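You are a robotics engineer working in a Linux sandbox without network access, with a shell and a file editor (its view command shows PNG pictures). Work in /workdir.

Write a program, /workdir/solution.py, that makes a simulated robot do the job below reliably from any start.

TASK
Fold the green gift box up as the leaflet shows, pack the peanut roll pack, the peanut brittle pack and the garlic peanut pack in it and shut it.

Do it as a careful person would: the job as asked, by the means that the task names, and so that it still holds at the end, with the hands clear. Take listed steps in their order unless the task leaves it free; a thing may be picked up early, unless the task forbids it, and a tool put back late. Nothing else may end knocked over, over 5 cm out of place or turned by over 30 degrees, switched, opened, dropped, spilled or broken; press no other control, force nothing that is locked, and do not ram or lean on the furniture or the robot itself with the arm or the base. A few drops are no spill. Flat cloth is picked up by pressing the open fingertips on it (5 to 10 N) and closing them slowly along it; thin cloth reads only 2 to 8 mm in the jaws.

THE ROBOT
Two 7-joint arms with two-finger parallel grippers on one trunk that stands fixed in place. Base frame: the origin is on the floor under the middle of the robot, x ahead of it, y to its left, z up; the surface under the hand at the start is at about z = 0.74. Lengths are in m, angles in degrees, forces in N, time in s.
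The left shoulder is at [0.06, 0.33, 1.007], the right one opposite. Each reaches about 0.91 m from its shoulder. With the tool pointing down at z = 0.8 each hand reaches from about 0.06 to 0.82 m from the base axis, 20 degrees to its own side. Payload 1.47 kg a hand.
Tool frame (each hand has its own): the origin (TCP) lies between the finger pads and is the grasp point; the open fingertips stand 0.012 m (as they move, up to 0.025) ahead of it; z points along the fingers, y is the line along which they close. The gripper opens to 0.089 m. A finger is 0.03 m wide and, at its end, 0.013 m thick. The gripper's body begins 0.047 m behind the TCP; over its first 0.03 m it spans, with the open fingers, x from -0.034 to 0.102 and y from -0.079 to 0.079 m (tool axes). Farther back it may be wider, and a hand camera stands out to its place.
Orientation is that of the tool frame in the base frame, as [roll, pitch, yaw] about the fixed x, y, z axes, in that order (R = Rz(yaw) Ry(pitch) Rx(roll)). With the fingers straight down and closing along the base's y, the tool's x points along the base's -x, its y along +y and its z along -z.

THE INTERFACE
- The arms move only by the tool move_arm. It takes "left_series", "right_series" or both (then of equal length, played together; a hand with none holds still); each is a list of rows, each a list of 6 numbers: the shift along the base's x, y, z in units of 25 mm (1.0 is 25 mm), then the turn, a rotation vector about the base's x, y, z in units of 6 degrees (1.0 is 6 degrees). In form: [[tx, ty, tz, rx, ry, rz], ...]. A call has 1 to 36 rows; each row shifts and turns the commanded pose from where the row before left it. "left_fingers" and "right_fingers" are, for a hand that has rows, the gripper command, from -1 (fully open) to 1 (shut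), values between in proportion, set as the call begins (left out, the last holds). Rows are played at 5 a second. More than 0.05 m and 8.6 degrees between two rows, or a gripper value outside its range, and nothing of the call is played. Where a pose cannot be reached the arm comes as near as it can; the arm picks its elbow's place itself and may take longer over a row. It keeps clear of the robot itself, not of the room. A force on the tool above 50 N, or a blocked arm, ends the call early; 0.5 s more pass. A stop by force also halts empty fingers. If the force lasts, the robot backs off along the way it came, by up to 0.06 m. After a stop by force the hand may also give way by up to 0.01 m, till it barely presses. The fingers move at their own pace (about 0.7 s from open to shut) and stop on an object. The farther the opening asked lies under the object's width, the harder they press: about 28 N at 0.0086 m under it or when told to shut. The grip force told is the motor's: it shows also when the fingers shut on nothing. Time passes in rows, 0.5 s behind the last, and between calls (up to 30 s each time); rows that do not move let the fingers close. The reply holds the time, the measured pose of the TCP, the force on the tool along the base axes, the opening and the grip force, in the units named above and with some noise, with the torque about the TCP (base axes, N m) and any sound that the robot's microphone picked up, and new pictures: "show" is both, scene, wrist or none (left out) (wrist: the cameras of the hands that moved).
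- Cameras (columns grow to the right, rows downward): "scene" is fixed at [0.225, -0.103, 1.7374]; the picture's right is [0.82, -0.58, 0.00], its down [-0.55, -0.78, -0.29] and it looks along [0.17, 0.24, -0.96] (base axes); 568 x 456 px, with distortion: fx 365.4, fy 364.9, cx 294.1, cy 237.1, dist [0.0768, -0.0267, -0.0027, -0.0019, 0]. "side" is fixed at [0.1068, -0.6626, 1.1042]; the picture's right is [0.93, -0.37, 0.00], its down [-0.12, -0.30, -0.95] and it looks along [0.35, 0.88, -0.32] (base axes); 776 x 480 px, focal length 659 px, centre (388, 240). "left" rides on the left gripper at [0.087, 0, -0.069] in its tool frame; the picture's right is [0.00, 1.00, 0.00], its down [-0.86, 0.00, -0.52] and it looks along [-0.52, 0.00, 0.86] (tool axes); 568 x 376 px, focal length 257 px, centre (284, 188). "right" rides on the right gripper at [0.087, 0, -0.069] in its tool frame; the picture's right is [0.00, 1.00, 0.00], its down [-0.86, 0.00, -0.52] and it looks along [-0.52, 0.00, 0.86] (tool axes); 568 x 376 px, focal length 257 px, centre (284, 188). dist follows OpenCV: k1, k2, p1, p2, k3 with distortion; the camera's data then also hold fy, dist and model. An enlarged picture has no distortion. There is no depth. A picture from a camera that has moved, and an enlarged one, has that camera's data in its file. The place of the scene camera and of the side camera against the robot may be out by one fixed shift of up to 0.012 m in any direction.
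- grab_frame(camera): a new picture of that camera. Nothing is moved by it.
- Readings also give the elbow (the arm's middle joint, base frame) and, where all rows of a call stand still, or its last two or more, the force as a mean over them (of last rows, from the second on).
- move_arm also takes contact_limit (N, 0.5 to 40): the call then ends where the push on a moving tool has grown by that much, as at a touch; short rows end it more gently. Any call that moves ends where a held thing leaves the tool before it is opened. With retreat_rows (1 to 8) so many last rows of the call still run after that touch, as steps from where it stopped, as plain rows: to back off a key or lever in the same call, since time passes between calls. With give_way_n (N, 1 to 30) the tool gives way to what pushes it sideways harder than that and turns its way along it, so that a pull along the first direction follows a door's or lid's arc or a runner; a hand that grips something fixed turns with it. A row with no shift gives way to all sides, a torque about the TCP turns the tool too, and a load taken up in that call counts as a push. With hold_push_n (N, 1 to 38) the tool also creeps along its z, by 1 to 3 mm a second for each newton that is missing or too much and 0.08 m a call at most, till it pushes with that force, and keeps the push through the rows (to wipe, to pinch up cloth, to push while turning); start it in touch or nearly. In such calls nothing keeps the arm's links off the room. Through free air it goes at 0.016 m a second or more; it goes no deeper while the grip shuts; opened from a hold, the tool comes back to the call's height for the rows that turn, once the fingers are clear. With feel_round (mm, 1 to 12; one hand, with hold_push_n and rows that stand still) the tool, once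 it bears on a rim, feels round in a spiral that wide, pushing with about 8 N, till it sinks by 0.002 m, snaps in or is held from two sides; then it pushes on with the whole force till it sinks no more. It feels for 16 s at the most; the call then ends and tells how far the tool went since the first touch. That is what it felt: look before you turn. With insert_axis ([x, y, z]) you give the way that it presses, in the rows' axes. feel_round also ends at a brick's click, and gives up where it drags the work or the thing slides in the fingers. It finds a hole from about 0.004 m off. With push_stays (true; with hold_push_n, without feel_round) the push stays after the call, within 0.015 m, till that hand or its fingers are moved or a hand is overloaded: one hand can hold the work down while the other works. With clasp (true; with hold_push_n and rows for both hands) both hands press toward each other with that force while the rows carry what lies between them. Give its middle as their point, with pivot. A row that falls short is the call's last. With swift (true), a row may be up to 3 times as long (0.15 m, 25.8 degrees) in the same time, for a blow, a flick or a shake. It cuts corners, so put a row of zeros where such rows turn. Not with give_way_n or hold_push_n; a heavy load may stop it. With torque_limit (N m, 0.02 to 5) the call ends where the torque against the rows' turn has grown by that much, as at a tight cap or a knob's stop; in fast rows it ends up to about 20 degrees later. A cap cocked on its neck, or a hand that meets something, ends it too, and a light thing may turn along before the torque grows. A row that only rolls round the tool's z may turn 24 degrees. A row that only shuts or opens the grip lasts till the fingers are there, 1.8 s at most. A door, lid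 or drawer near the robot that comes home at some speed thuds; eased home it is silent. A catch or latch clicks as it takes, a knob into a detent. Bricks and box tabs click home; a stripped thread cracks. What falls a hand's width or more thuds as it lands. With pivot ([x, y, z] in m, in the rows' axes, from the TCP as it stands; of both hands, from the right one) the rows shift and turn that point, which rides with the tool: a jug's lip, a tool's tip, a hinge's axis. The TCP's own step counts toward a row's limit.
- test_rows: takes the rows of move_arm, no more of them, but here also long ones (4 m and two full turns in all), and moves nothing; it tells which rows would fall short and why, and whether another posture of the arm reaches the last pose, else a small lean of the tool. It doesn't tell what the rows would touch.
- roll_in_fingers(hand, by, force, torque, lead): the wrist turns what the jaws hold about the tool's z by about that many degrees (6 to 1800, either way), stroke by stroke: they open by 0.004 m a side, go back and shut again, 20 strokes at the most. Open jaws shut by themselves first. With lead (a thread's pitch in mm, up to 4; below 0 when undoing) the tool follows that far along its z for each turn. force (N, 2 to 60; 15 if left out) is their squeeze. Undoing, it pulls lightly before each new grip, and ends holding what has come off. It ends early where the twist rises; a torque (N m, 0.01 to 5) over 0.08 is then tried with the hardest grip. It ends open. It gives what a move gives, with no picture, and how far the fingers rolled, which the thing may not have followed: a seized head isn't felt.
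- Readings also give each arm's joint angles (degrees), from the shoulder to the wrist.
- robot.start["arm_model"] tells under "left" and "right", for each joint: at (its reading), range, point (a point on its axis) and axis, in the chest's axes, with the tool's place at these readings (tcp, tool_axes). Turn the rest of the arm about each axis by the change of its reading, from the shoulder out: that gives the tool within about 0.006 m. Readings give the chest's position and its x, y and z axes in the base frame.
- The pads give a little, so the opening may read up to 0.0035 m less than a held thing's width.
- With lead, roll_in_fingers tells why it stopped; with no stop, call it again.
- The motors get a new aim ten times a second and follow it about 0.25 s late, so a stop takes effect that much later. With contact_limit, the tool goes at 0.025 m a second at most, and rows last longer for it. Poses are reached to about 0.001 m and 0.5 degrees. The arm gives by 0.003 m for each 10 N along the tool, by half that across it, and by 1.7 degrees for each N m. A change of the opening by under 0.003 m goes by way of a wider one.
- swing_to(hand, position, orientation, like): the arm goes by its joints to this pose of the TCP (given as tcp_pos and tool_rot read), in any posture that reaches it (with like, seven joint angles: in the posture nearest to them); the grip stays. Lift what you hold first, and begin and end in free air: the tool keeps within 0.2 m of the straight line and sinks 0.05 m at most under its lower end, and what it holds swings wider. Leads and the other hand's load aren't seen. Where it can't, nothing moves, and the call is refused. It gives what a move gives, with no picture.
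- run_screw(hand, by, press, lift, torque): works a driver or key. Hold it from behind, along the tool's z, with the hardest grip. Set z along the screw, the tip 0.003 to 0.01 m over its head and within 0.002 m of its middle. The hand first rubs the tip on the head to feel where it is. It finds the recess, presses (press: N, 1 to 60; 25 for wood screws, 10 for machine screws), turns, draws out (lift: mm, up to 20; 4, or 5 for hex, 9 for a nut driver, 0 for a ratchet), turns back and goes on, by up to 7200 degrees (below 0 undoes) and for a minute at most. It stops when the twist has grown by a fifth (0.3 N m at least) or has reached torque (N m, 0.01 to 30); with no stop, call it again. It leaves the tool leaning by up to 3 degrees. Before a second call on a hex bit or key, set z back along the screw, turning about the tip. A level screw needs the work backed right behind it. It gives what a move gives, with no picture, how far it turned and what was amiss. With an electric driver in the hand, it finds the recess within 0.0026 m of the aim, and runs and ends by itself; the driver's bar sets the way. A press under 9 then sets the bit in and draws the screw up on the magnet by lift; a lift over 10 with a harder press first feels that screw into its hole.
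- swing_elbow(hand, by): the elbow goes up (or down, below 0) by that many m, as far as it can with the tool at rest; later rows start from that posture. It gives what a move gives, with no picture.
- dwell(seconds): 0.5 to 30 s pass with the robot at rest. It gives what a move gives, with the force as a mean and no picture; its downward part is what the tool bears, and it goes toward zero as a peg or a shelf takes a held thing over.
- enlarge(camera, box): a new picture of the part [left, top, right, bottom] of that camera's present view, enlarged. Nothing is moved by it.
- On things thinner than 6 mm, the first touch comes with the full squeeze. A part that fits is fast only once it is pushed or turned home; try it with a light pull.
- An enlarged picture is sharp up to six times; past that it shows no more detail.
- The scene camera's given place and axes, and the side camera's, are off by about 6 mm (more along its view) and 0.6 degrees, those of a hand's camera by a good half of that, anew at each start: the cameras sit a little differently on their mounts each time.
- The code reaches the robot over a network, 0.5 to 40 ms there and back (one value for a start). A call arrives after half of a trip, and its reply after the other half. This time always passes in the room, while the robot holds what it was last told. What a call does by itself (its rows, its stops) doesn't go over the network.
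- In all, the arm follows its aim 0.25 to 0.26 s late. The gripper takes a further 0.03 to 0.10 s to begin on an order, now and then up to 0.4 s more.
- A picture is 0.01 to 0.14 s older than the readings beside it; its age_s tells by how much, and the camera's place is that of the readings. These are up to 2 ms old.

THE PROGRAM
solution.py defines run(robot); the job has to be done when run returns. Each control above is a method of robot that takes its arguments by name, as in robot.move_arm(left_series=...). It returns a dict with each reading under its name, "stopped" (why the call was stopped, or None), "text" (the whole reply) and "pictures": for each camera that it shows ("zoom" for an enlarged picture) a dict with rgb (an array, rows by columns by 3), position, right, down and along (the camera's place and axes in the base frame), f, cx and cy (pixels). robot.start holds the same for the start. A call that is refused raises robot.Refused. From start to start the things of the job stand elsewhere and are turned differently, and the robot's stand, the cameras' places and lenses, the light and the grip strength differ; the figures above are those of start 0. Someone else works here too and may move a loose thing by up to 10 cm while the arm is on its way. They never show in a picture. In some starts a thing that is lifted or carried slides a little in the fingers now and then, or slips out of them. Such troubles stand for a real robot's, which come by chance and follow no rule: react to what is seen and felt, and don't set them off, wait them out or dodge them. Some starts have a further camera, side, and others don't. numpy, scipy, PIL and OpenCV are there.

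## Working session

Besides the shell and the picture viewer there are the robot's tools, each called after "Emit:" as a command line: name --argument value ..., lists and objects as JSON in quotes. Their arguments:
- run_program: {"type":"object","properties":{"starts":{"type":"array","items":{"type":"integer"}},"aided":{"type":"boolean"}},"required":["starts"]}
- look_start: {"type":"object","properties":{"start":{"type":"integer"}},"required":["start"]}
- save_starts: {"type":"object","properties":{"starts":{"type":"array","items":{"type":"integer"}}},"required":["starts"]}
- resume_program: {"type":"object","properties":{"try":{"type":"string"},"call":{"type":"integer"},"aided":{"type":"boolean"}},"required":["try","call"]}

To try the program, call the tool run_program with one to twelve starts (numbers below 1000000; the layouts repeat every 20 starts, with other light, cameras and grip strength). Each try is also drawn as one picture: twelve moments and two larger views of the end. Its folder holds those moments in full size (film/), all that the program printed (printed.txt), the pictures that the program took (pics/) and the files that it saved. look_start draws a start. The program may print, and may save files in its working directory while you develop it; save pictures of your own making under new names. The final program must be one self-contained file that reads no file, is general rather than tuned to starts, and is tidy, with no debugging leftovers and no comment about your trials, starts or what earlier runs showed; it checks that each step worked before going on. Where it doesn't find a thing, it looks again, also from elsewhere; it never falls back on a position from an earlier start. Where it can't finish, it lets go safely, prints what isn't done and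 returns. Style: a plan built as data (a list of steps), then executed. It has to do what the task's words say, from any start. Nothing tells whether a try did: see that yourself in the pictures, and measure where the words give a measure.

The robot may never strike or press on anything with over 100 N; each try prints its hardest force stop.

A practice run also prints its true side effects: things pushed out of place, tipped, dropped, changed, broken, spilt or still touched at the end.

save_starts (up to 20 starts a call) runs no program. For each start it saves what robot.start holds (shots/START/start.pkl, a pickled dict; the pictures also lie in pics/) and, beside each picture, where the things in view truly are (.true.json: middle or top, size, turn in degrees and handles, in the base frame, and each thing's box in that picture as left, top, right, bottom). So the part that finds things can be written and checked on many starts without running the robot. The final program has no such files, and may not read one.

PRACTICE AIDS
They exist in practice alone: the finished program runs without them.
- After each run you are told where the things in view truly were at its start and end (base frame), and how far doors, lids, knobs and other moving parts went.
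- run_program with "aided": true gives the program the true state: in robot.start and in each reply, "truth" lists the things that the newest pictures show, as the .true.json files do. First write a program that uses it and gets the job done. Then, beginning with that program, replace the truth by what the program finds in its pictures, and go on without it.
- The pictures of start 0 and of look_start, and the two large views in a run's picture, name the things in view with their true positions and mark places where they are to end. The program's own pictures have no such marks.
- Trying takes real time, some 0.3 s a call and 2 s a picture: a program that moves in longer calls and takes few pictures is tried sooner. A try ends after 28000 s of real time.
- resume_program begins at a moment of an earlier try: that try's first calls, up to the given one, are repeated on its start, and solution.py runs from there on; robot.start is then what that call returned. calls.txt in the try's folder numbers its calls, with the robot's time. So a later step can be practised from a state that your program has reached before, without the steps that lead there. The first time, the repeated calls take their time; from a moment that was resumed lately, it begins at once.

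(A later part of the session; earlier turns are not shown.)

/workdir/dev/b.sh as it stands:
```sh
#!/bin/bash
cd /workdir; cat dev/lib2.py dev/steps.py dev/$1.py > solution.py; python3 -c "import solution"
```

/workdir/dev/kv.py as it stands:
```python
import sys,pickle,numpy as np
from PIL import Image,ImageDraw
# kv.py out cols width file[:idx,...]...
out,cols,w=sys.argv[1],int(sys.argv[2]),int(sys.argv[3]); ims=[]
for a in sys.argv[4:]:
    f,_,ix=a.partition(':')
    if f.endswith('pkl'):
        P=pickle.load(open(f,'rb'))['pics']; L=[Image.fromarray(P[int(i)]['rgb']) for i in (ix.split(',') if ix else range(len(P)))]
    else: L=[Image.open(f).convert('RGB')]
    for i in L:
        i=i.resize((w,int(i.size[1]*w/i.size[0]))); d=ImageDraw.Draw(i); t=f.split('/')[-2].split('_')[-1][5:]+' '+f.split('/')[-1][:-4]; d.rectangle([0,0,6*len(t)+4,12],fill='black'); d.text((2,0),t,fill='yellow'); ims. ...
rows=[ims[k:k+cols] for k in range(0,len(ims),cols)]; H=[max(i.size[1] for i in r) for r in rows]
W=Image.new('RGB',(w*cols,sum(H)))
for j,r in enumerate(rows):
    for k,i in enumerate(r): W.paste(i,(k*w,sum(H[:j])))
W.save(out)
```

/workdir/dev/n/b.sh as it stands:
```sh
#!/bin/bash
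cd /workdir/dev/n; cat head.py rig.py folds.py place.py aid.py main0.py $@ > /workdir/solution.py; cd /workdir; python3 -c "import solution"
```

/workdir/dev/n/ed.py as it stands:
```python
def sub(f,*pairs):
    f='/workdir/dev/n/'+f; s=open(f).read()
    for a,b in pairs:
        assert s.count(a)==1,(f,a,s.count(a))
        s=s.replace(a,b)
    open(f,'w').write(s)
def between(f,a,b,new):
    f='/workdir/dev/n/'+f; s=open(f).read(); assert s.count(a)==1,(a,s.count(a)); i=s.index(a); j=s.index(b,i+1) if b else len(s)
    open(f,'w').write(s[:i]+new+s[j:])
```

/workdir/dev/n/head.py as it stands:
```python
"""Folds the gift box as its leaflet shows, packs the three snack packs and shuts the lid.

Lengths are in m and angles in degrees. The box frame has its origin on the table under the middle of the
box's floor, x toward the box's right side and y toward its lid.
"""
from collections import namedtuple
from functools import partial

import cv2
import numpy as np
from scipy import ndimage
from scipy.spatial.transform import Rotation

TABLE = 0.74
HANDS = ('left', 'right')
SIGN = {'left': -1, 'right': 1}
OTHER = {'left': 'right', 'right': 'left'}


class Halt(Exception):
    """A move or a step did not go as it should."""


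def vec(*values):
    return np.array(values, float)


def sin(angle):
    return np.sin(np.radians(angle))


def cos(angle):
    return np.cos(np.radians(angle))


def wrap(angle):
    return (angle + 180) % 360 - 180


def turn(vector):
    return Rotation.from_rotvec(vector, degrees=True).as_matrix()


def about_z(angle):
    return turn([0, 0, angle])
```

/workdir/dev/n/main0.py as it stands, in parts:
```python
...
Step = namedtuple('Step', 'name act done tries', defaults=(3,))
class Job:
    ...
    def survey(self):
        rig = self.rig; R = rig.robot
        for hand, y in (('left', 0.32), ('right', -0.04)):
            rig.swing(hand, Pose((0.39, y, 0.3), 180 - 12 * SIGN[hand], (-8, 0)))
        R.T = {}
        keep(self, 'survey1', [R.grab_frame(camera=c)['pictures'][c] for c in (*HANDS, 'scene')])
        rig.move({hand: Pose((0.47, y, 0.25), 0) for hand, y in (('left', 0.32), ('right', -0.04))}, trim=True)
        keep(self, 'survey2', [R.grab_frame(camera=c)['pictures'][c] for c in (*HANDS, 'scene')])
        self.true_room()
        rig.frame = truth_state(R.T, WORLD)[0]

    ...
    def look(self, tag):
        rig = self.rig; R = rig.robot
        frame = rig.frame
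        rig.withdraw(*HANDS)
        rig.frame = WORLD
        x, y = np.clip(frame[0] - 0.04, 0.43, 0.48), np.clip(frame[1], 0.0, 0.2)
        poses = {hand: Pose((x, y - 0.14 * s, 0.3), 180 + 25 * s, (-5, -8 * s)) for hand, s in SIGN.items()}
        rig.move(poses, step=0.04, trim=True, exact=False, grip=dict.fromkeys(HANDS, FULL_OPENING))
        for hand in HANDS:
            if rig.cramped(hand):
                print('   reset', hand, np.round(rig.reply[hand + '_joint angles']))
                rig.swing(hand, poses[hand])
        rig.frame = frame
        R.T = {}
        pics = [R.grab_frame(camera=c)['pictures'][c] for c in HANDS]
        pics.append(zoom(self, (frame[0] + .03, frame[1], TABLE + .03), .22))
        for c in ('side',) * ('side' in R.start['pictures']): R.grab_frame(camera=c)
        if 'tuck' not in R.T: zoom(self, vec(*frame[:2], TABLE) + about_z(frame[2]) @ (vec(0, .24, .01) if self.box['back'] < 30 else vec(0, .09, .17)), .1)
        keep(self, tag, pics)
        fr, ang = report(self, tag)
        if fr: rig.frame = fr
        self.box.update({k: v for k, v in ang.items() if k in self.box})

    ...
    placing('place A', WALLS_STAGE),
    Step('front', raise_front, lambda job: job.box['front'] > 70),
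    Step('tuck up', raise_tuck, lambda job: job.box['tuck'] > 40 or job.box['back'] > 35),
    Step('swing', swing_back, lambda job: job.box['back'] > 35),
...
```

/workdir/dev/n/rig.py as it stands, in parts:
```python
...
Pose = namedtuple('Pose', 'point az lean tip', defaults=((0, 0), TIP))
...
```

```bash
cd /workdir/dev/n; python3 - <<'E'
from ed import *
sub('main0.py',("0.3), 180 + 25 * s, (-5, -8 * s))","0.3), 180 - 20 * s, (-4, -14 * s))"),("Pose((0.39, y, 0.3), 180 - 12 * SIGN[hand], (-8, 0))","Pose((0.42, y, 0.32), 180 - 15 * SIGN[hand], (0, 0))"),
("Step('front', raise_front, lambda job: job.box['front'] > 70),","Step('front', raise_front, lambda job: job.box['front'] > 70, 4),"),("or job.box['back'] > 35),","or job.box['back'] > 35, 4),"))
E
./b.sh
```

```text
(no output)
```

Emit:
run_program --starts '[5,9,19]' --aided true

```text
start 5: the program ran to its end; ended at 243 s after 133 calls; force stops 0; side effects: none; picture: runs/045_start5/film.png
truly, at the start (base frame, m): green gift box middle [0.468, 0.118, 0.741], turned -73.0 degrees; peanut roll pack middle [0.457, -0.369, 0.754], turned -22.0 degrees; green gift box inside top [0.472, 0.119, 0.742], turned -73.0 degrees; peanut brittle pack middle [0.491, -0.294, 0.754], turned -25.0 degrees; garlic peanut pack middle [0.524, -0.219, 0.754], turned -28.0 degrees; green gift box front wall middle [0.39, 0.095, 0.741], turned to 0.0 degrees (shut 90.0, open 0.0); green gift box left outer wall middle [0.433, 0.235, 0.741], turned to -0.0 degrees (shut 90.0, open 0.0); green gift box back wall middle [0.547, 0.141, 0.741], turned to -0.0 degrees (shut 90.0, open 0.0); green gift box left front ear middle [0.358, 0.205, 0.741], turned to -0.0 degrees (shut 90.0, open 0.0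); green gift box left wall top middle [0.424, 0.265, 0.741], turned to 0.0 degrees (shut 90.0, open 0.0); green gift box left back ear middle [0.512, 0.251, 0.741], turned to 0.0 degrees (shut 90.0, open 0.0); green gift box right outer wall middle [0.503, 0.001, 0.741], turned to -0.0 degrees (shut 90.0, open 0.0); green gift box right front ear middle [0.423, -0.014, 0.741], turned to -0.0 degrees (shut 90.0, open 0.0); green gift box left inner wall middle [0.416, 0.294, 0.741], turned to 0.0 degrees (shut 90.0, open 0.0); snack tray middle [0.491, -0.294, 0.746], turned -24.0 degrees; green gift box right back ear middle [0.577, 0.031, 0.741], turned to 0.0 degrees (shut 90.0, open 0.0)
truly, at the end (base frame, m): green gift box middle [0.461, 0.094, 0.741], turned -54.0 degrees; peanut roll pack middle [0.457, -0.369, 0.754], turned -22.0 degrees; green gift box inside top [0.464, 0.097, 0.742], turned -54.0 degrees; peanut brittle pack middle [0.491, -0.294, 0.754], turned -25.0 degrees; garlic peanut pack middle [0.524, -0.219, 0.754], turned -28.0 degrees; green gift box right front ear middle [0.478, -0.034, 0.767], turned to -0.9 degrees (shut 90.0, open 0.0); green gift box front wall middle [0.411, 0.059, 0.768], turned to 75.2 degrees (shut 90.0, open 0.0); green gift box left front ear middle [0.345, 0.152, 0.767], turned to -0.9 degrees (shut 90.0, open 0.0); green gift box left back ear middle [0.459, 0.234, 0.741], turned to 0.0 degrees (shut 90.0, open 0.0); green gift box left outer wall middle [0.39, 0.194, 0.741], turned to 0.0 degrees (shut 90.0, open 0.0); green gift box left wall top middle [0.372, 0.219, 0.741], turned to 0.0 degrees (shut 90.0, open 0.0); green gift box left inner wall middle [0.354, 0.243, 0.741], turned to -0.0 degrees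 (shut 90.0, open 0.0); green gift box left lid wing middle [0.532, 0.277, 0.741], turned to 0.0 degrees (shut 90.0, open 0.0); green gift box right outer wall middle [0.532, -0.005, 0.741], turned to 0.0 degrees (shut 90.0, open 0.0); green gift box right wall top middle [0.55, -0.03, 0.741], turned to -0.0 degrees (shut 90.0, open 0.0); green gift box back wall middle [0.527, 0.142, 0.741], turned to 0.1 degrees (shut 90.0, open 0.0)
truly, parts that move: green gift box front wall turns from 90 (shut) to 0 (open) degrees: 0 at the start, 0 to 148.5 on the way, 75.2 at the end; green gift box left outer wall turns from 90 (shut) to 0 (open) degrees: -0 at the start, -0 to -0 on the way, 0 at the end; green gift box back wall turns from 90 (shut) to 0 (open) degrees: -0 at the start, -0.1 to 0.2 on the way, 0.1 at the end; green gift box left front ear turns from 90 (shut) to 0 (open) degrees: -0 at the start, -9 to -0 on the way, -0.9 at the end; green gift box left wall top turns from 90 (shut) to 0 (open) degrees: 0 at the start, 0 to 0 on the way, 0 at the end; green gift box left back ear turns from 90 (shut) to 0 (open) degrees: 0 at the start, 0 to 0 on the way, 0 at the end; green gift box right outer wall turns from 90 (shut) to 0 (open) degrees: -0 at the start, -0 to 0.1 on the way, 0 at the end; green gift box right front ear turns from 90 (shut) to 0 (open) degrees: -0 at the start, -9 to -0 on the way, -0.9 at the end
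   carry 2 [  0.45   0.09 -55.  ]
 > 24 place A  | off 1.7 -0.4 yaw -0.0 | F [-1  1  1] [0 0 0]
  . 31 clasp  | F [ 0.1 10.2  1.1] [  0.1 -16.1  12.2] [ 25.3 267.2  -0.2] [  28.  -110.3   -0.1] 0.00817722965423151 {'right': -0.001, 'left': -0.001}
  . 33 arc30 front=13 | F [ 0.1 14.5  0.8] [  0.6 -14.2   1.9] [ 24. 270.  -0.] [  28.7 -104.9   19.2]
  . 35 arc60 front=62 | F [-0.1  5.4  2.6] [ 0.4 -3.1  2.1] [ 26.9 267.    0. ] [ 28.8 -80.9  44. ]
 > 46 front front=75 | off 0.1 0.1 yaw -0.0 | F [ 0 -1  1] [ 0  1 -1]
  . 55 clasp front=93 | F [ 0.3 10.6  0.7] [ -0.5 -15.2   9.3] [ 26.2 267.6  -0. ] [ 28.  -53.7   0.1] 0.005950764675328643 {'left': -0.003, 'right': -0.001}
  . 57 arc30 front=93 lid=4 tuck=14 | F [ 0.7 13.3  1.9] [ -0.1 -15.    9.5] [ 26.  265.   23.3] [ 28.1 -53.5  -0. ]
  . 59 arc60 front=93 tuck=57 | F [-3.9  7.   6.7] [-0.6 -7.4  5.6] [ 27.7 244.8  43.6] [ 28.1 -53.4  -0. ]
 > 70 tuck up front=75 | off 1.0 11.1 yaw 0.7 | F [ 0 -1 -1] [0 0 0]
   reset left [ -28.  -28.   27.  126.   27.   78. -169.]
 > 91 swing front=75 | off -0.3 0.2 yaw 0.2 | F [ 0 -1  0] [0 1 0]
   !! 104 stopped in row 4 (right hand): the held thing left the tool; the commanded pose is now the measured one
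 > 112 swing front=75 | off 0.4 -0.1 yaw -0.2 | F [0 0 0] [ 1 -1  1]
   !! 125 stopped in row 4 (right hand): the held thing left the tool; the commanded pose is now the measured one
 > 133 swing front=75 | off -0.3 0.2 yaw 0.2 | F [0 0 0] [ 1  0 -1]
GIVE UP swing 133

start 9: the program ran to its end; ended at 288 s after 162 calls; force stops 0; side effects: none; picture: runs/045_start9/film.png
truly, at the start (base frame, m): green gift box middle [0.54, 0.117, 0.741], turned -52.0 degrees; peanut roll pack middle [0.665, -0.211, 0.754], turned -173.0 degrees; green gift box inside top [0.543, 0.12, 0.742], turned -52.0 degrees; peanut brittle pack middle [0.672, -0.293, 0.754], turned -176.0 degrees; garlic peanut pack middle [0.678, -0.374, 0.754], turned -179.0 degrees; green gift box front wall middle [0.476, 0.067, 0.741], turned to 0.0 degrees (shut 90.0, open 0.0); green gift box left front ear middle [0.406, 0.157, 0.741], turned to -0.0 degrees (shut 90.0, open 0.0); green gift box left outer wall middle [0.464, 0.213, 0.741], turned to -0.0 degrees (shut 90.0, open 0.0); green gift box right front ear middle [0.548, -0.022, 0.741], turned to -0.0 degrees (shut 90.0, open 0.0); green gift box left wall top middle [0.445, 0.237, 0.741], turned to 0.0 degrees (shut 90.0, open 0.0); green gift box back wall middle [0.604, 0.168, 0.741], turned to -0.0 degrees (shut 90.0, open 0.0); green gift box right outer wall middle [0.615, 0.022, 0.741], turned to -0.0 degrees (shut 90.0, open 0.0); green gift box left inner wall middle [0.426, 0.261, 0.741], turned to 0.0 degrees (shut 90.0, open 0.0); green gift box left back ear middle [0.532, 0.257, 0.741], turned to 0.0 degrees (shut 90.0, open 0.0); green gift box right wall top middle [0.635, -0.002, 0.741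], turned to 0.0 degrees (shut 90.0, open 0.0); green gift box right back ear middle [0.674, 0.078, 0.741], turned to 0.0 degrees (shut 90.0, open 0.0)
truly, at the end (base frame, m): green gift box middle [0.479, 0.127, 0.741], turned -49.0 degrees; peanut roll pack middle [0.665, -0.211, 0.754], turned -173.0 degrees; green gift box inside top [0.482, 0.13, 0.742], turned -49.0 degrees; peanut brittle pack middle [0.672, -0.293, 0.754], turned -176.0 degrees; garlic peanut pack middle [0.678, -0.374, 0.754], turned -179.0 degrees; green gift box right front ear middle [0.509, 0.001, 0.767], turned to -1.0 degrees (shut 90.0, open 0.0); green gift box front wall middle [0.433, 0.087, 0.768], turned to 75.5 degrees (shut 90.0, open 0.0); green gift box left front ear middle [0.358, 0.173, 0.767], turned to -1.0 degrees (shut 90.0, open 0.0); green gift box left back ear middle [0.464, 0.266, 0.741], turned to 0.0 degrees (shut 90.0, open 0.0); green gift box left outer wall middle [0.398, 0.219, 0.741], turned to -0.0 degrees (shut 90.0, open 0.0); green gift box left wall top middle [0.378, 0.242, 0.741], turned to 0.0 degrees (shut 90.0, open 0.0); green gift box left inner wall middle [0.358, 0.265, 0.741], turned to -0.0 degrees (shut 90.0, open 0.0); green gift box left lid wing middle [0.532, 0.315, 0.741], turned to 0.1 degrees (shut 90.0, open 0.0); green gift box right outer wall middle [0.56, 0.036, 0.741], turned to -0.0 degrees (shut 90.0, open 0.0); green gift box back wall middle [0.541, 0.181, 0.741], turned to 0.0 degrees (shut 90.0, open 0.0); green gift box right wall top middle [0.58, 0.012, 0.741], turned to -0.0 degrees (shut 90.0, open 0.0)
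truly, parts that move: green gift box front wall turns from 90 (shut) to 0 (open) degrees: 0 at the start, 0 to 149.1 on the way, 75.5 at the end; green gift box left front ear turns from 90 (shut) to 0 (open) degrees: -0 at the start, -9.3 to -0 on the way, -1 at the end; green gift box left outer wall turns from 90 (shut) to 0 (open) degrees: -0 at the start, -0 to -0 on the way, -0 at the end; green gift box right front ear turns from 90 (shut) to 0 (open) degrees: -0 at the start, -9.3 to -0 on the way, -1 at the end; green gift box left wall top turns from 90 (shut) to 0 (open) degrees: 0 at the start, 0 to 0 on the way, 0 at the end; green gift box back wall turns from 90 (shut) to 0 (open) degrees: -0 at the start, -0.1 to 3.3 on the way, 0 at the end; green gift box right outer wall turns from 90 (shut) to 0 (open) degrees: -0 at the start, -0 to 0.1 on the way, -0 at the end; green gift box left inner wall turns from 90 (shut) to 0 (open) degrees: 0 at the start, 0 to 0 on the way, -0 at the end
   carry 1 [  0.5    0.12 -55.  ]
  HALT place A a finger does not stand on the bare table [-238.    2.    1.] [238.   0.   0.] [-1.  0.  0.] [-0. -0.  2.] [-106.   -4.  113.  156.    5.   24.  -50.] [ -5.  69.  55.  64. -56.  71. -83.]
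 > 15 halt  | off 0.1 -0.0 yaw 0.0 | F [-1  0  0] [0 0 2]
 > 23 place A  | off -0.1 0.1 yaw 0.1 | F [-1  0  0] [-1 -1  0]
   carry 3 [  0.52   0.08 -50.  ]
 > 38 place A  | off 1.3 0.3 yaw -0.1 | F [0 0 0] [0 0 0]
   carry 0 [  0.47   0.12 -50.  ]
 > 51 place A  | off 1.2 0.5 yaw 0.2 | F [ 0 -1  1] [-1  0  0]
  . 60 clasp  | F [0.3 9.6 1. ] [  1.3 -18.3  15.2] [ 24.8 267.1  -0. ] [  26.7 -110.1   -0. ] 0.006072691367104607 {'right': -0.002, 'left': -0.002}
  . 62 arc30 back=3 front=9 | F [ 0.4 14.9  0.5] [ -0.3 -14.6   0.6] [ 23.3 270.7   0.1] [  26.3 -105.2   17.6]
  . 64 arc60 front=52 | F [-0.5 11.5  0.2] [  2.3 -12.4  12.3] [ 23.3 273.   -0.4] [ 27.7 -82.5  45. ]
 > 75 front front=76 | off 0.1 1.0 yaw 0.4 | F [-1  0  0] [0 1 0]
  . 83 clasp front=93 | F [-0.4 11.2  0.6] [  2.2 -15.4  10.6] [ 24.5 268.2  -0.1] [ 28.4 -53.2  -0.1] 0.007592196900388009 {'left': -0.001, 'right': -0.001}
  . 85 arc30 front=93 tuck=27 | F [-1.  11.   2.9] [  1.6 -15.   10.6] [ 23.9 262.8  23.8] [ 28.3 -52.9  -0.1]
  . 87 arc60 front=93 tuck=57 | F [-1.1  6.4  5.9] [ 1.8 -8.2  6.8] [ 25.3 245.3  43.7] [ 28.3 -53.   -0.1]
 > 98 tuck up front=76 | off -1.0 9.3 yaw 0.7 | F [-1  0  1] [-1  1  0]
   !! 111 stopped in row 4 (right hand): the held thing left the tool; the commanded pose is now the measured one
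   reset left [ -35.  -27.   28.  125.   27.   79. -174.]
 > 120 swing front=76 | off 0.3 0.3 yaw 0.1 | F [-1  0  0] [0 1 1]
   !! 133 stopped in row 4 (right hand): the held thing left the tool; the commanded pose is now the measured one
 > 141 swing front=76 | off -0.0 0.3 yaw 0.1 | F [0 1 1] [-1  0  0]
   !! 154 stopped in row 4 (right hand): the held thing left the tool; the commanded pose is now the measured one
 > 162 swing front=76 | off 0.0 0.0 yaw 0.0 | F [1 0 0] [ 0  0 -1]
GIVE UP swing 162

start 19: the program ran to its end; ended at 529 s after 302 calls; force stops 1, the hardest at 53 N; side effects: none; picture: runs/045_start19/film.png
truly, at the start (base frame, m): green gift box middle [0.452, 0.217, 0.741], turned -35.0 degrees; peanut roll pack middle [0.449, -0.182, 0.754], turned -17.0 degrees; green gift box inside top [0.454, 0.22, 0.742], turned -35.0 degrees; peanut brittle pack middle [0.476, -0.105, 0.754], turned -20.0 degrees; garlic peanut pack middle [0.502, -0.027, 0.754], turned -23.0 degrees; green gift box back wall middle [0.499, 0.284, 0.741], turned to -0.0 degrees (shut 90.0, open 0.0); green gift box lid middle [0.545, 0.351, 0.741], turned to -0.0 degrees (shut 90.0, open 0.0); green gift box left back ear middle [0.404, 0.348, 0.741], turned to 0.0 degrees (shut 90.0, open 0.0); green gift box left lid wing middle [0.458, 0.412, 0.741], turned to 0.0 degrees (shut 90.0, open 0.0); green gift box left outer wall middle [0.352, 0.286, 0.741], turned to -0.0 degrees (shut 90.0, open 0.0); green gift box tuck flap middle [0.589, 0.415, 0.741], turned to -0.0 degrees (shut 90.0, open 0.0); green gift box right back ear middle [0.592, 0.218, 0.741], turned to 0.0 degrees (shut 90.0, open 0.0); snack tray middle [0.476, -0.105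, 0.746], turned -19.0 degrees; green gift box right lid wing middle [0.633, 0.292, 0.741], turned to 0.0 degrees (shut 90.0, open 0.0); green gift box left wall top middle [0.326, 0.303, 0.741], turned to 0.0 degrees (shut 90.0, open 0.0); green gift box left inner wall middle [0.301, 0.321, 0.741], turned to 0.0 degrees (shut 90.0, open 0.0)
truly, at the end (base frame, m): green gift box middle [0.53, 0.301, 0.741], turned -93.0 degrees; peanut roll pack middle [0.449, -0.182, 0.754], turned -17.0 degrees; green gift box inside top [0.534, 0.301, 0.742], turned -93.0 degrees; peanut brittle pack middle [0.476, -0.105, 0.754], turned -20.0 degrees; garlic peanut pack middle [0.502, -0.027, 0.754], turned -23.0 degrees; green gift box tuck flap middle [0.63, 0.296, 0.922], turned to 5.6 degrees (shut 90.0, open 0.0); green gift box lid middle [0.612, 0.297, 0.847], turned to -1.0 degrees (shut 90.0, open 0.0); green gift box left lid wing middle [0.618, 0.403, 0.848], turned to -1.5 degrees (shut 90.0, open 0.0); green gift box right inner wall middle [0.523, 0.164, 0.804], turned to 65.4 degrees (shut 90.0, open 0.0); green gift box right lid wing middle [0.606, 0.191, 0.848], turned to 0.1 degrees (shut 90.0, open 0.0); green gift box left front ear middle [0.498, 0.399, 0.773], turned to 77.7 degrees (shut 90.0, open 0.0); green gift box front wall middle [0.47, 0.305, 0.768], turned to 75.5 degrees (shut 90.0, open 0.0); green gift box right wall top middle [0.523, 0.16, 0.776], turned to 1.5 degrees (shut 90.0, open 0.0); green gift box left back ear middle [0.574, 0.396, 0.773], turned to 74.4 degrees (shut 90.0, open 0.0); green gift box back wall middle [0.591, 0.298, 0.769], turned to 75.7 degrees (shut 90.0, open 0.0); green gift box left inner wall middle [0.54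, 0.476, 0.773], turned to 27.7 degrees (shut 90.0, open 0.0)
truly, parts that move: green gift box back wall turns from 90 (shut) to 0 (open) degrees: -0 at the start, -0.1 to 149.9 on the way, 75.7 at the end; green gift box lid turns from 90 (shut) to 0 (open) degrees: -0 at the start, -1.2 to 9.2 on the way, -1 at the end; green gift box left back ear turns from 90 (shut) to 0 (open) degrees: 0 at the start, -11.4 to 147.8 on the way, 74.4 at the end; green gift box left lid wing turns from 90 (shut) to 0 (open) degrees: 0 at the start, -4 to 0.2 on the way, -1.5 at the end; green gift box left outer wall turns from 90 (shut) to 0 (open) degrees: -0 at the start, -0.1 to 34.8 on the way, 12.8 at the end; green gift box tuck flap turns from 90 (shut) to 0 (open) degrees: -0 at the start, -31.6 to 117.4 on the way, 5.6 at the end; green gift box right back ear turns from 90 (shut) to 0 (open) degrees: 0 at the start, -11.3 to 162.9 on the way, 97.3 at the end; green gift box right lid wing turns from 90 (shut) to 0 (open) degrees: 0 at the start, 0 to 0.1 on the way, 0.1 at the end
0 0.0 yaw 0.0 | F [-1  0  0] [0 0 0]
 > 258 upright LBE=84 LFE=90 LI=28 LO=34 RFE=89 RI=80 RO=66 RT=8 | off -0.1 -0.0 yaw 0.0 | F [-1 -1  5] [0 0 0]
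 > 260 over LBE=85 LFE=88 LI=28 LO=34 RBE=146 RFE=88 RI=104 RO=69 RT=10 | off -0.3 4.0 yaw 1.9 | F [ 1 -1  5] [-1  5 14]
 > 264 pinched LBE=76 LFE=72 LI=28 LO=20 RBE=146 RFE=87 RI=105 RO=68 RT=9 | off 13.0 5.8 yaw -2.8 | F [1 1 4] [-6  0 12]
 > 267 press back=90 LBE=76 LFE=72 LO=8 LW=-4 RBE=161 RFE=87 RI=106 RO=70 RT=9 | off 12.9 5.9 yaw -2.7 | F [ 2 -1  5] [-4 -1 26]
 > 269 press back=91 LBE=76 LFE=72 LO=6 LW=-4 RBE=162 RFE=87 RI=106 RO=70 RT=9 | off 12.9 5.9 yaw -2.7 | F [1 0 5] [-2 -3 31]
 > 271 press back=91 LBE=76 LFE=72 LO=6 LW=-4 RBE=163 RFE=87 RI=106 RO=70 RT=9 | off 12.9 5.9 yaw -2.7 | F [1 0 4] [-2 -4 35]
   !! 272 stopped in row 4 (right hand): the arm was blocked; the commanded pose is now the measured one
  HALT right roll stopped in row 4 (right hand): the arm was blocked; the commanded pose is now the measured one [-91.   1.  53.] [79. 33. 38.] [1. 0. 3.] [ 1. -1.  4.] [-132.  -19.  126.  130.   24.   41.   74.] [ 53.  49.  -1.  84. -63.  30. -83.]
 > 273 halt back=89 LBE=75 LFE=71 LO=14 RBE=161 RFE=87 RI=105 RO=70 RT=9 | off 13.0 6.1 yaw -2.7 | F [1 0 3] [ 1 -1  4]
   !! 274 stopped in row 1 (right hand): the held thing left the tool; the commanded pose is now the measured one
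   reset right [  23.    8.   17.   96.    6.   64. -122.]
 > 282 right roll front=76 LBE=74 LFE=70 LI=28 RFE=78 RI=62 tuck=6 | off 16.6 5.8 yaw -4.8 | F [0 0 0] [0 1 0]
 > 292 upright LBE=86 LFE=81 LO=8 LW=-4 RBE=97 RFE=88 RI=87 RO=64 RT=5 | off 0.1 0.3 yaw -0.2 | F [0 0 7] [1 0 0]
 > 294 over LBE=88 LFE=82 LO=9 LW=-4 RBE=98 RFE=93 RI=113 RO=42 RT=8 | off -1.2 1.3 yaw 0.5 | F [-3  1  7] [ 15 -12  43]
   !! 295 stopped in row 3 (right hand): the force on the tool passed its limit at 53 N (the readings are from after the stop); the commanded pose is now the measured one
  HALT right roll stopped in row 3 (right hand): the force on the tool passed its limit at 53 N (the readings are from after the stop); the commanded pose is now the measured one [-95.   4.  54.] [79. 32. 61.] [ 0. -0.  2.] [1. 1. 0.] [-126.  -26.  120.  126.   32.   44.   66.] [ 27.  54.  40.  82. -87.  58. -79.]
 > 296 halt LBE=98 LFE=82 LO=13 RBE=97 RFE=86 RI=112 RO=35 RT=8 | off -9.4 3.9 yaw 0.2 | F [0 0 2] [1 1 0]
 > 302 right roll back=76 front=76 LBE=74 LFE=78 LI=28 RI=65 tuck=6 | off -33.7 -2.2 yaw -5.2 | F [0 0 1] [-1  0  0]
GIVE UP right roll 302
```

```bash
cd /workdir; grep -v 'left the tool' runs/045_start19/printed.txt | head -48 | cut -c1-190; python3 dev/kv.py v/m.png 3 480 runs/045_start5/k070*.pkl runs/045_start5/k091*.pkl runs/045_start9/k098*.pkl
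```

```text
   carry 0 [  0.45   0.2  -40.  ]
   reset left [-140.   33.  140.  126.   -7.   75. -154.]
 > 24 place A  | off -0.7 1.5 yaw 0.2 | F [ 0  0 -1] [-1  0  1]
  . 30 clasp  | F [-0.6 10.1 -0.3] [  1.  -16.5  13. ] [ 25.5 267.7  -0.2] [  28.1 -109.2   -0. ] 0.00612112610690857 {'right': -0.001, 'left': -0.001}
  . 32 arc30 front=9 | F [-0.4 13.8 -0.1] [  0.5 -14.8   0.9] [ 24.7 270.6  -0.1] [  27.6 -105.    17.6]
  . 34 arc60 front=63 | F [-0.9  3.8  2. ] [ 0.9 -2.8  0.8] [ 26.8 266.6  -0.1] [ 28.6 -80.9  41.8]
 > 45 front front=75 | off -0.3 1.6 yaw -0.2 | F [0 0 1] [0 0 1]
  . 53 clasp front=93 | F [-1.1 11.2  0.9] [  1.4 -15.    7.9] [ 26.  267.    0.6] [ 29.1 -54.4  -0.3] 0.007747034451810689 {'left': -0.001, 'right': -0.001}
  . 55 arc30 front=93 tuck=28 | F [-0.4 11.4  3.5] [  1.1 -14.2   7.4] [ 26.5 261.1  24.4] [ 29.  -54.2  -0.3]
  . 57 arc60 front=92 tuck=58 | F [-1.7  6.   5.7] [-0.1 -5.6  4. ] [ 27.3 243.4  44.1] [ 29.  -54.2  -0.2]
 > 67 tuck up front=75 tuck=58 | off -2.0 6.7 yaw 0.4 | F [ 0 -1  0] [ 0  0 -1]
   reset left [ -14.  -23.    2.  125.   16.   77. -175.]
 > 87 swing back=64 front=74 tuck=7 | off 1.6 2.1 yaw -0.5 | F [ 0  1 -1] [-1  0  1]
 > 102 back back=76 front=74 tuck=6 | off -0.3 -3.2 yaw 0.9 | F [ 0  1 -1] [0 0 0]
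   carry None [  0.52   0.27 -85.  ]
 > 115 place B back=70 front=73 tuck=6 | off 0.5 0.2 yaw -0.0 | F [0 1 0] [1 1 0]
 > 132 left ears back=65 front=68 LBE=74 LFE=78 tuck=6 | off -0.7 0.4 yaw 0.1 | F [0 0 0] [0 0 0]
 > 150 right ears back=63 front=68 LBE=74 LFE=78 RBE=74 RFE=78 tuck=6 | off -0.4 1.5 yaw 0.6 | F [0 0 0] [1 0 1]
  . 159 clasp LBE=74 LFE=78 RBE=74 RFE=78 | F [-13.2   0.3   3. ] [14.1 -4.7  7.2] [-210.2    0.6    0. ] [210.7   0.4  -0.2] 0.009167574063476042 {'right': -0.001, 'left': -0.002}
  . 161 arc30 LBE=74 LFE=78 RBE=74 RFE=78 RI=13 RT=10 | F [-12.1   0.4   2.9] [14.9 -1.   5.4] [-209.8    0.7    0. ] [206.7   1.7  22.1]
  . 163 arc60 LBE=74 LFE=78 RBE=74 RFE=78 RI=51 RO=3 RT=13 | F [-2.7 -0.4  1.8] [ 0.6 -0.3  0.6] [-207.3    1.1    0.2] [181.1  -0.5  43.8]
 > 171 right flap back=63 front=68 LBE=74 LFE=78 RFE=78 RI=22 tuck=6 | off 1.6 0.7 yaw 0.3 | F [-1  0 -1] [0 0 0]
  . 180 clasp LBE=74 LFE=78 RBE=74 RFE=78 RI=74 RO=6 RT=13 | F [-12.4  -0.4   1.7] [14.1 -2.7  6.6] [-210.9   -0.3    0.1] [155.4   3.8  -0. ] 0.009363908152681448 {'left': -0.001, 'right': 
  . 182 arc30 LBE=74 LFE=78 LI=16 LT=11 RBE=74 RFE=78 RI=74 RO=6 RT=13 | F [-13.   -0.5   5.2] [13.2 -1.4  5.6] [-204.7   -0.    25.5] [155.3   3.9   0. ]
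  . 184 arc60 LBE=74 LFE=78 LI=54 LT=7 RBE=74 RFE=78 RI=74 RO=6 RT=12 | F [-4.8  1.   6.2] [6.6 0.1 1. ] [-183.     0.8   47. ] [155.4   1.9  -0. ]
 > 192 left flap back=63 front=68 LBE=74 LFE=78 RFE=78 RI=42 tuck=6 | off -13.5 0.8 yaw -0.3 | F [0 1 1] [0 0 1]
 > 205 left side front=68 LBE=74 LFE=78 LI=28 LO=34 RI=41 tuck=6 | off 0.0 0.9 yaw 0.0 | F [1 0 0] [0 0 0]
 > 219 right side front=68 LBE=74 LFE=78 LI=28 LO=34 RI=47 tuck=6 | off 0.1 1.0 yaw 0.0 | F [0 0 0] [0 0 0]
   !! 226 right hand out of reach, approached as far as the arm can: row 8 (row 8: the arm is stretched; short by 0.03 m and 5.0 degrees)
  HALT nudge a pose is out of reach [-27.   5.   5.] [209.  92. 148.] [-0. -1. 13.] [1. 0. 0.] [-71.  46.  64. 128. -37.  37. -67.] [   8.   79.   62.   25.  -12.   89. -156.]
 > 227 halt back=63 front=76 LBE=74 LFE=78 LI=28 LO=34 RBE=74 RFE=77 | off 0.6 2.8 yaw 1.1 | F [ 0 -1 13] [1 0 0]
   !! 230 right hand out of reach, approached as far as the arm can: row 2 (row 2: the arm is stretched; short by 0.012 m and 0.0 degrees)
 > 235 nudge front=75 LBE=74 LFE=78 LI=28 LO=34 RI=46 tuck=6 | off -0.2 1.8 yaw 0.9 | F [0 0 1] [-1 -1  0]
   !! 239 right hand out of reach, approached as far as the arm can: row 5 (row 5: the arm is stretched; short by 0.012 m and 2.0 degrees)
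  HALT nudge a pose is out of reach [-28.   4.   5.] [209.  80. 157.] [-1. -2. 13.] [-0. -0. -0.] [-69.  43.  62. 129. -31.  35. -70.] [  10.   76.   54.   25.   -7.   90. -157.]
 > 240 halt back=63 front=75 LBE=74 LFE=78 LI=28 LO=34 RBE=74 RFE=77 | off 0.2 0.5 yaw 0.0 | F [-1 -2 13] [0 0 0]
   !! 243 right hand out of reach, approached as far as the arm can: row 1 (row 1: the arm is stretched; short by 0.008 m and 0.0 degrees)
 > 248 nudge front=75 LBE=74 LFE=78 LI=28 LO=34 RI=46 tuck=6 | off 0.0 0.0 yaw 0.0 | F [-1  0  0] [0 0 0]
 > 258 upright LBE=84 LFE=90 LI=28 LO=34 RFE=89 RI=80 RO=66 RT=8 | off -0.1 -0.0 yaw 0.0 | F [-1 -1  5] [0 0 0]
 > 260 over LBE=85 LFE=88 LI=28 LO=34 RBE=146 RFE=88 RI=104 RO=69 RT=10 | off -0.3 4.0 yaw 1.9 | F [ 1 -1  5] [-1  5 14]
 > 264 pinched LBE=76 LFE=72 LI=28 LO=20 RBE=146 RFE=87 RI=105 RO=68 RT=9 | off 13.0 5.8 yaw -2.8 | F [1 1 4] [-6  0 12]
 > 267 press back=90 LBE=76 LFE=72 LO=8 LW=-4 RBE=161 RFE=87 RI=106 RO=70 RT=9 | off 12.9 5.9 yaw -2.7 | F [ 2 -1  5] [-4 -1 26]
 > 269 press back=91 LBE=76 LFE=72 LO=6 LW=-4 RBE=162 RFE=87 RI=106 RO=70 RT=9 | off 12.9 5.9 yaw -2.7 | F [1 0 5] [-2 -3 31]
 > 271 press back=91 LBE=76 LFE=72 LO=6 LW=-4 RBE=163 RFE=87 RI=106 RO=70 RT=9 | off 12.9 5.9 yaw -2.7 | F [1 0 4] [-2 -4 35]
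   !! 272 stopped in row 4 (right hand): the arm was blocked; the commanded pose is now the measured one
  HALT right roll stopped in row 4 (right hand): the arm was blocked; the commanded pose is now the measured one [-91.   1.  53.] [79. 33. 38.] [1. 0. 3.] [ 1. -1.  4.] [-132.  -19.  126.  1
 > 273 halt back=89 LBE=75 LFE=71 LO=14 RBE=161 RFE=87 RI=105 RO=70 RT=9 | off 13.0 6.1 yaw -2.7 | F [1 0 3] [ 1 -1  4]
   reset right [  23.    8.   17.   96.    6.   64. -122.]
```

View /workdir/v/m.png

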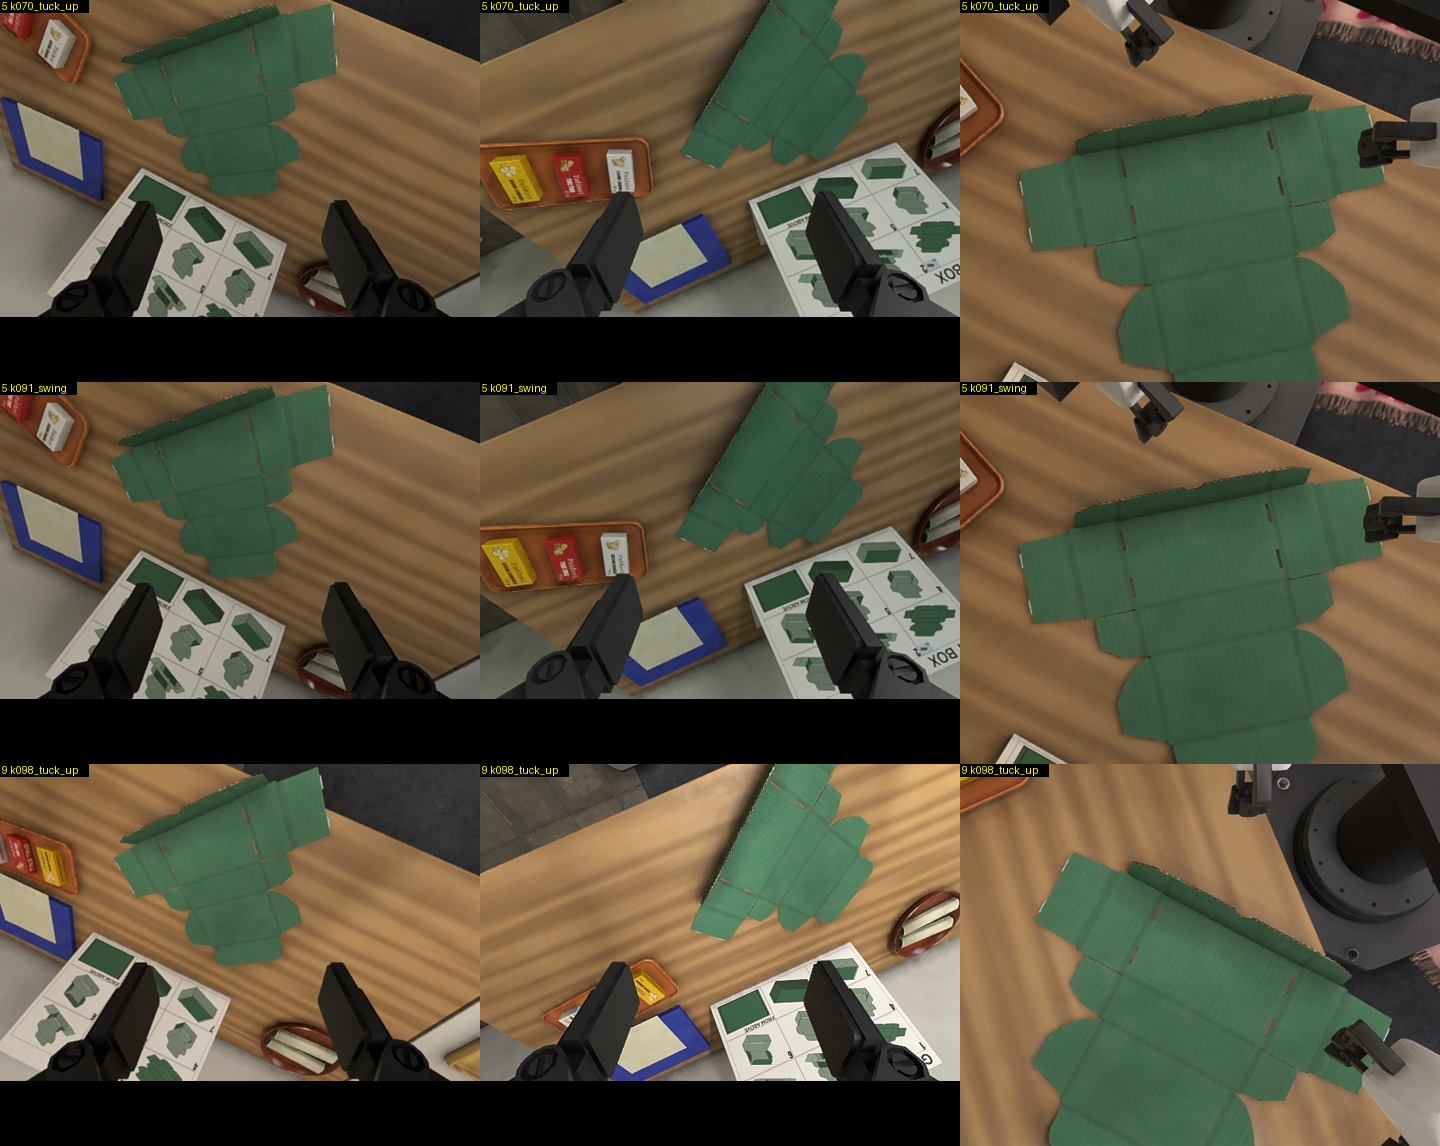

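```bash
cd /workdir; ls runs/045_start19/p*.jpg | tr '\n' ' ' | sed 's#runs/045_start19/##g'; python3 dev/kv.py v/m.png 3 480 runs/045_start19/k248*.pkl runs/045_start19/p258*.jpg runs/045_start19/p260*.jpg runs/045_start19/p264*.jpg; grep -n "wiper\|def \|0\.05[0-9]" dev/g5.py | cut -c1-220 | head -40
```

```text
p030_clasp.jpg p032_arc30.jpg p034_arc60.jpg p053_clasp.jpg p055_arc30.jpg p057_arc60.jpg p159_clasp.jpg p161_arc30.jpg p163_arc60.jpg p180_clasp.jpg p182_arc30.jpg p184_arc60.jpg p227_halt.jpg p240_halt.jpg p258_upright.jpg p260_over.jpg p264_pinched.jpg p267_press.jpg p269_press.jpg p271_press.jpg p273_halt.jpg p292_upright.jpg p294_over.jpg p296_halt.jpg 3:def wipe(g,h):
6:    g.go(**{h:g.at((s*0.096,-0.002,0.056),az,t=t)},v=0.003)
8:def wipe2(g,h):
9:    for w in (0.073,0.066,0.059,0.052):
12:def edgeR(g):
17:    A=lift(lambda r,z,a: R(0.155+r,z,a),0.056,d)
22:def edgeL(g):
30:    A=lift(lambda r,z,a: L(0.155+r,z,a),0.056,d)
35:def raise_(g,h):
37:    def go(L,**k): g.go(**{h:[sides(g,*a)[h] for a in L]},**k)
45:def roll(g,h,LEAN=40):
48:    def go(L,**k): g.go(**{h:[sides(g,*a)[h] for a in L]},**k)
53:    def I(x,z,l=5,y=0,m=8): return ((x,y,z),-90,(l,-m),T)
54:    go([I(0.068,0.08),I(0.06,0.074,5,0.01,20),I(0.055,0.068,3,0.025,32)],v=0.005,w=4,**{f:gw(w)})
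55:    go([I(0.052,0.052,0,0.028,LEAN),I(0.05,0.038,0,0.028,LEAN),I(0.049,0.03,0,0.028,LEAN)],v=0.005,w=4); g.look(n+'f_low',*S)
61:    def rep(t): g.look(n+t,*S); print('    ',np.round(g.where(h)*1000,1),np.round(g.F(h),1),g.last[h+'_torque'],g.last[h+'_finger_force'],g.last[h+'_gripper_width'])
75:def rollR(g): roll(g,'right')
76:def rollL(g): roll(g,'left')
77:def raiseR(g): raise_(g,'right')
78:def raiseL(g): raise_(g,'left')
79:def fix(g): g.look('start',half=0.2,fix=True)
80:def close(g):
84:def run(robot): play(robot,[fix,rollR],c=(0.432,0.12),yaw=-89)
```

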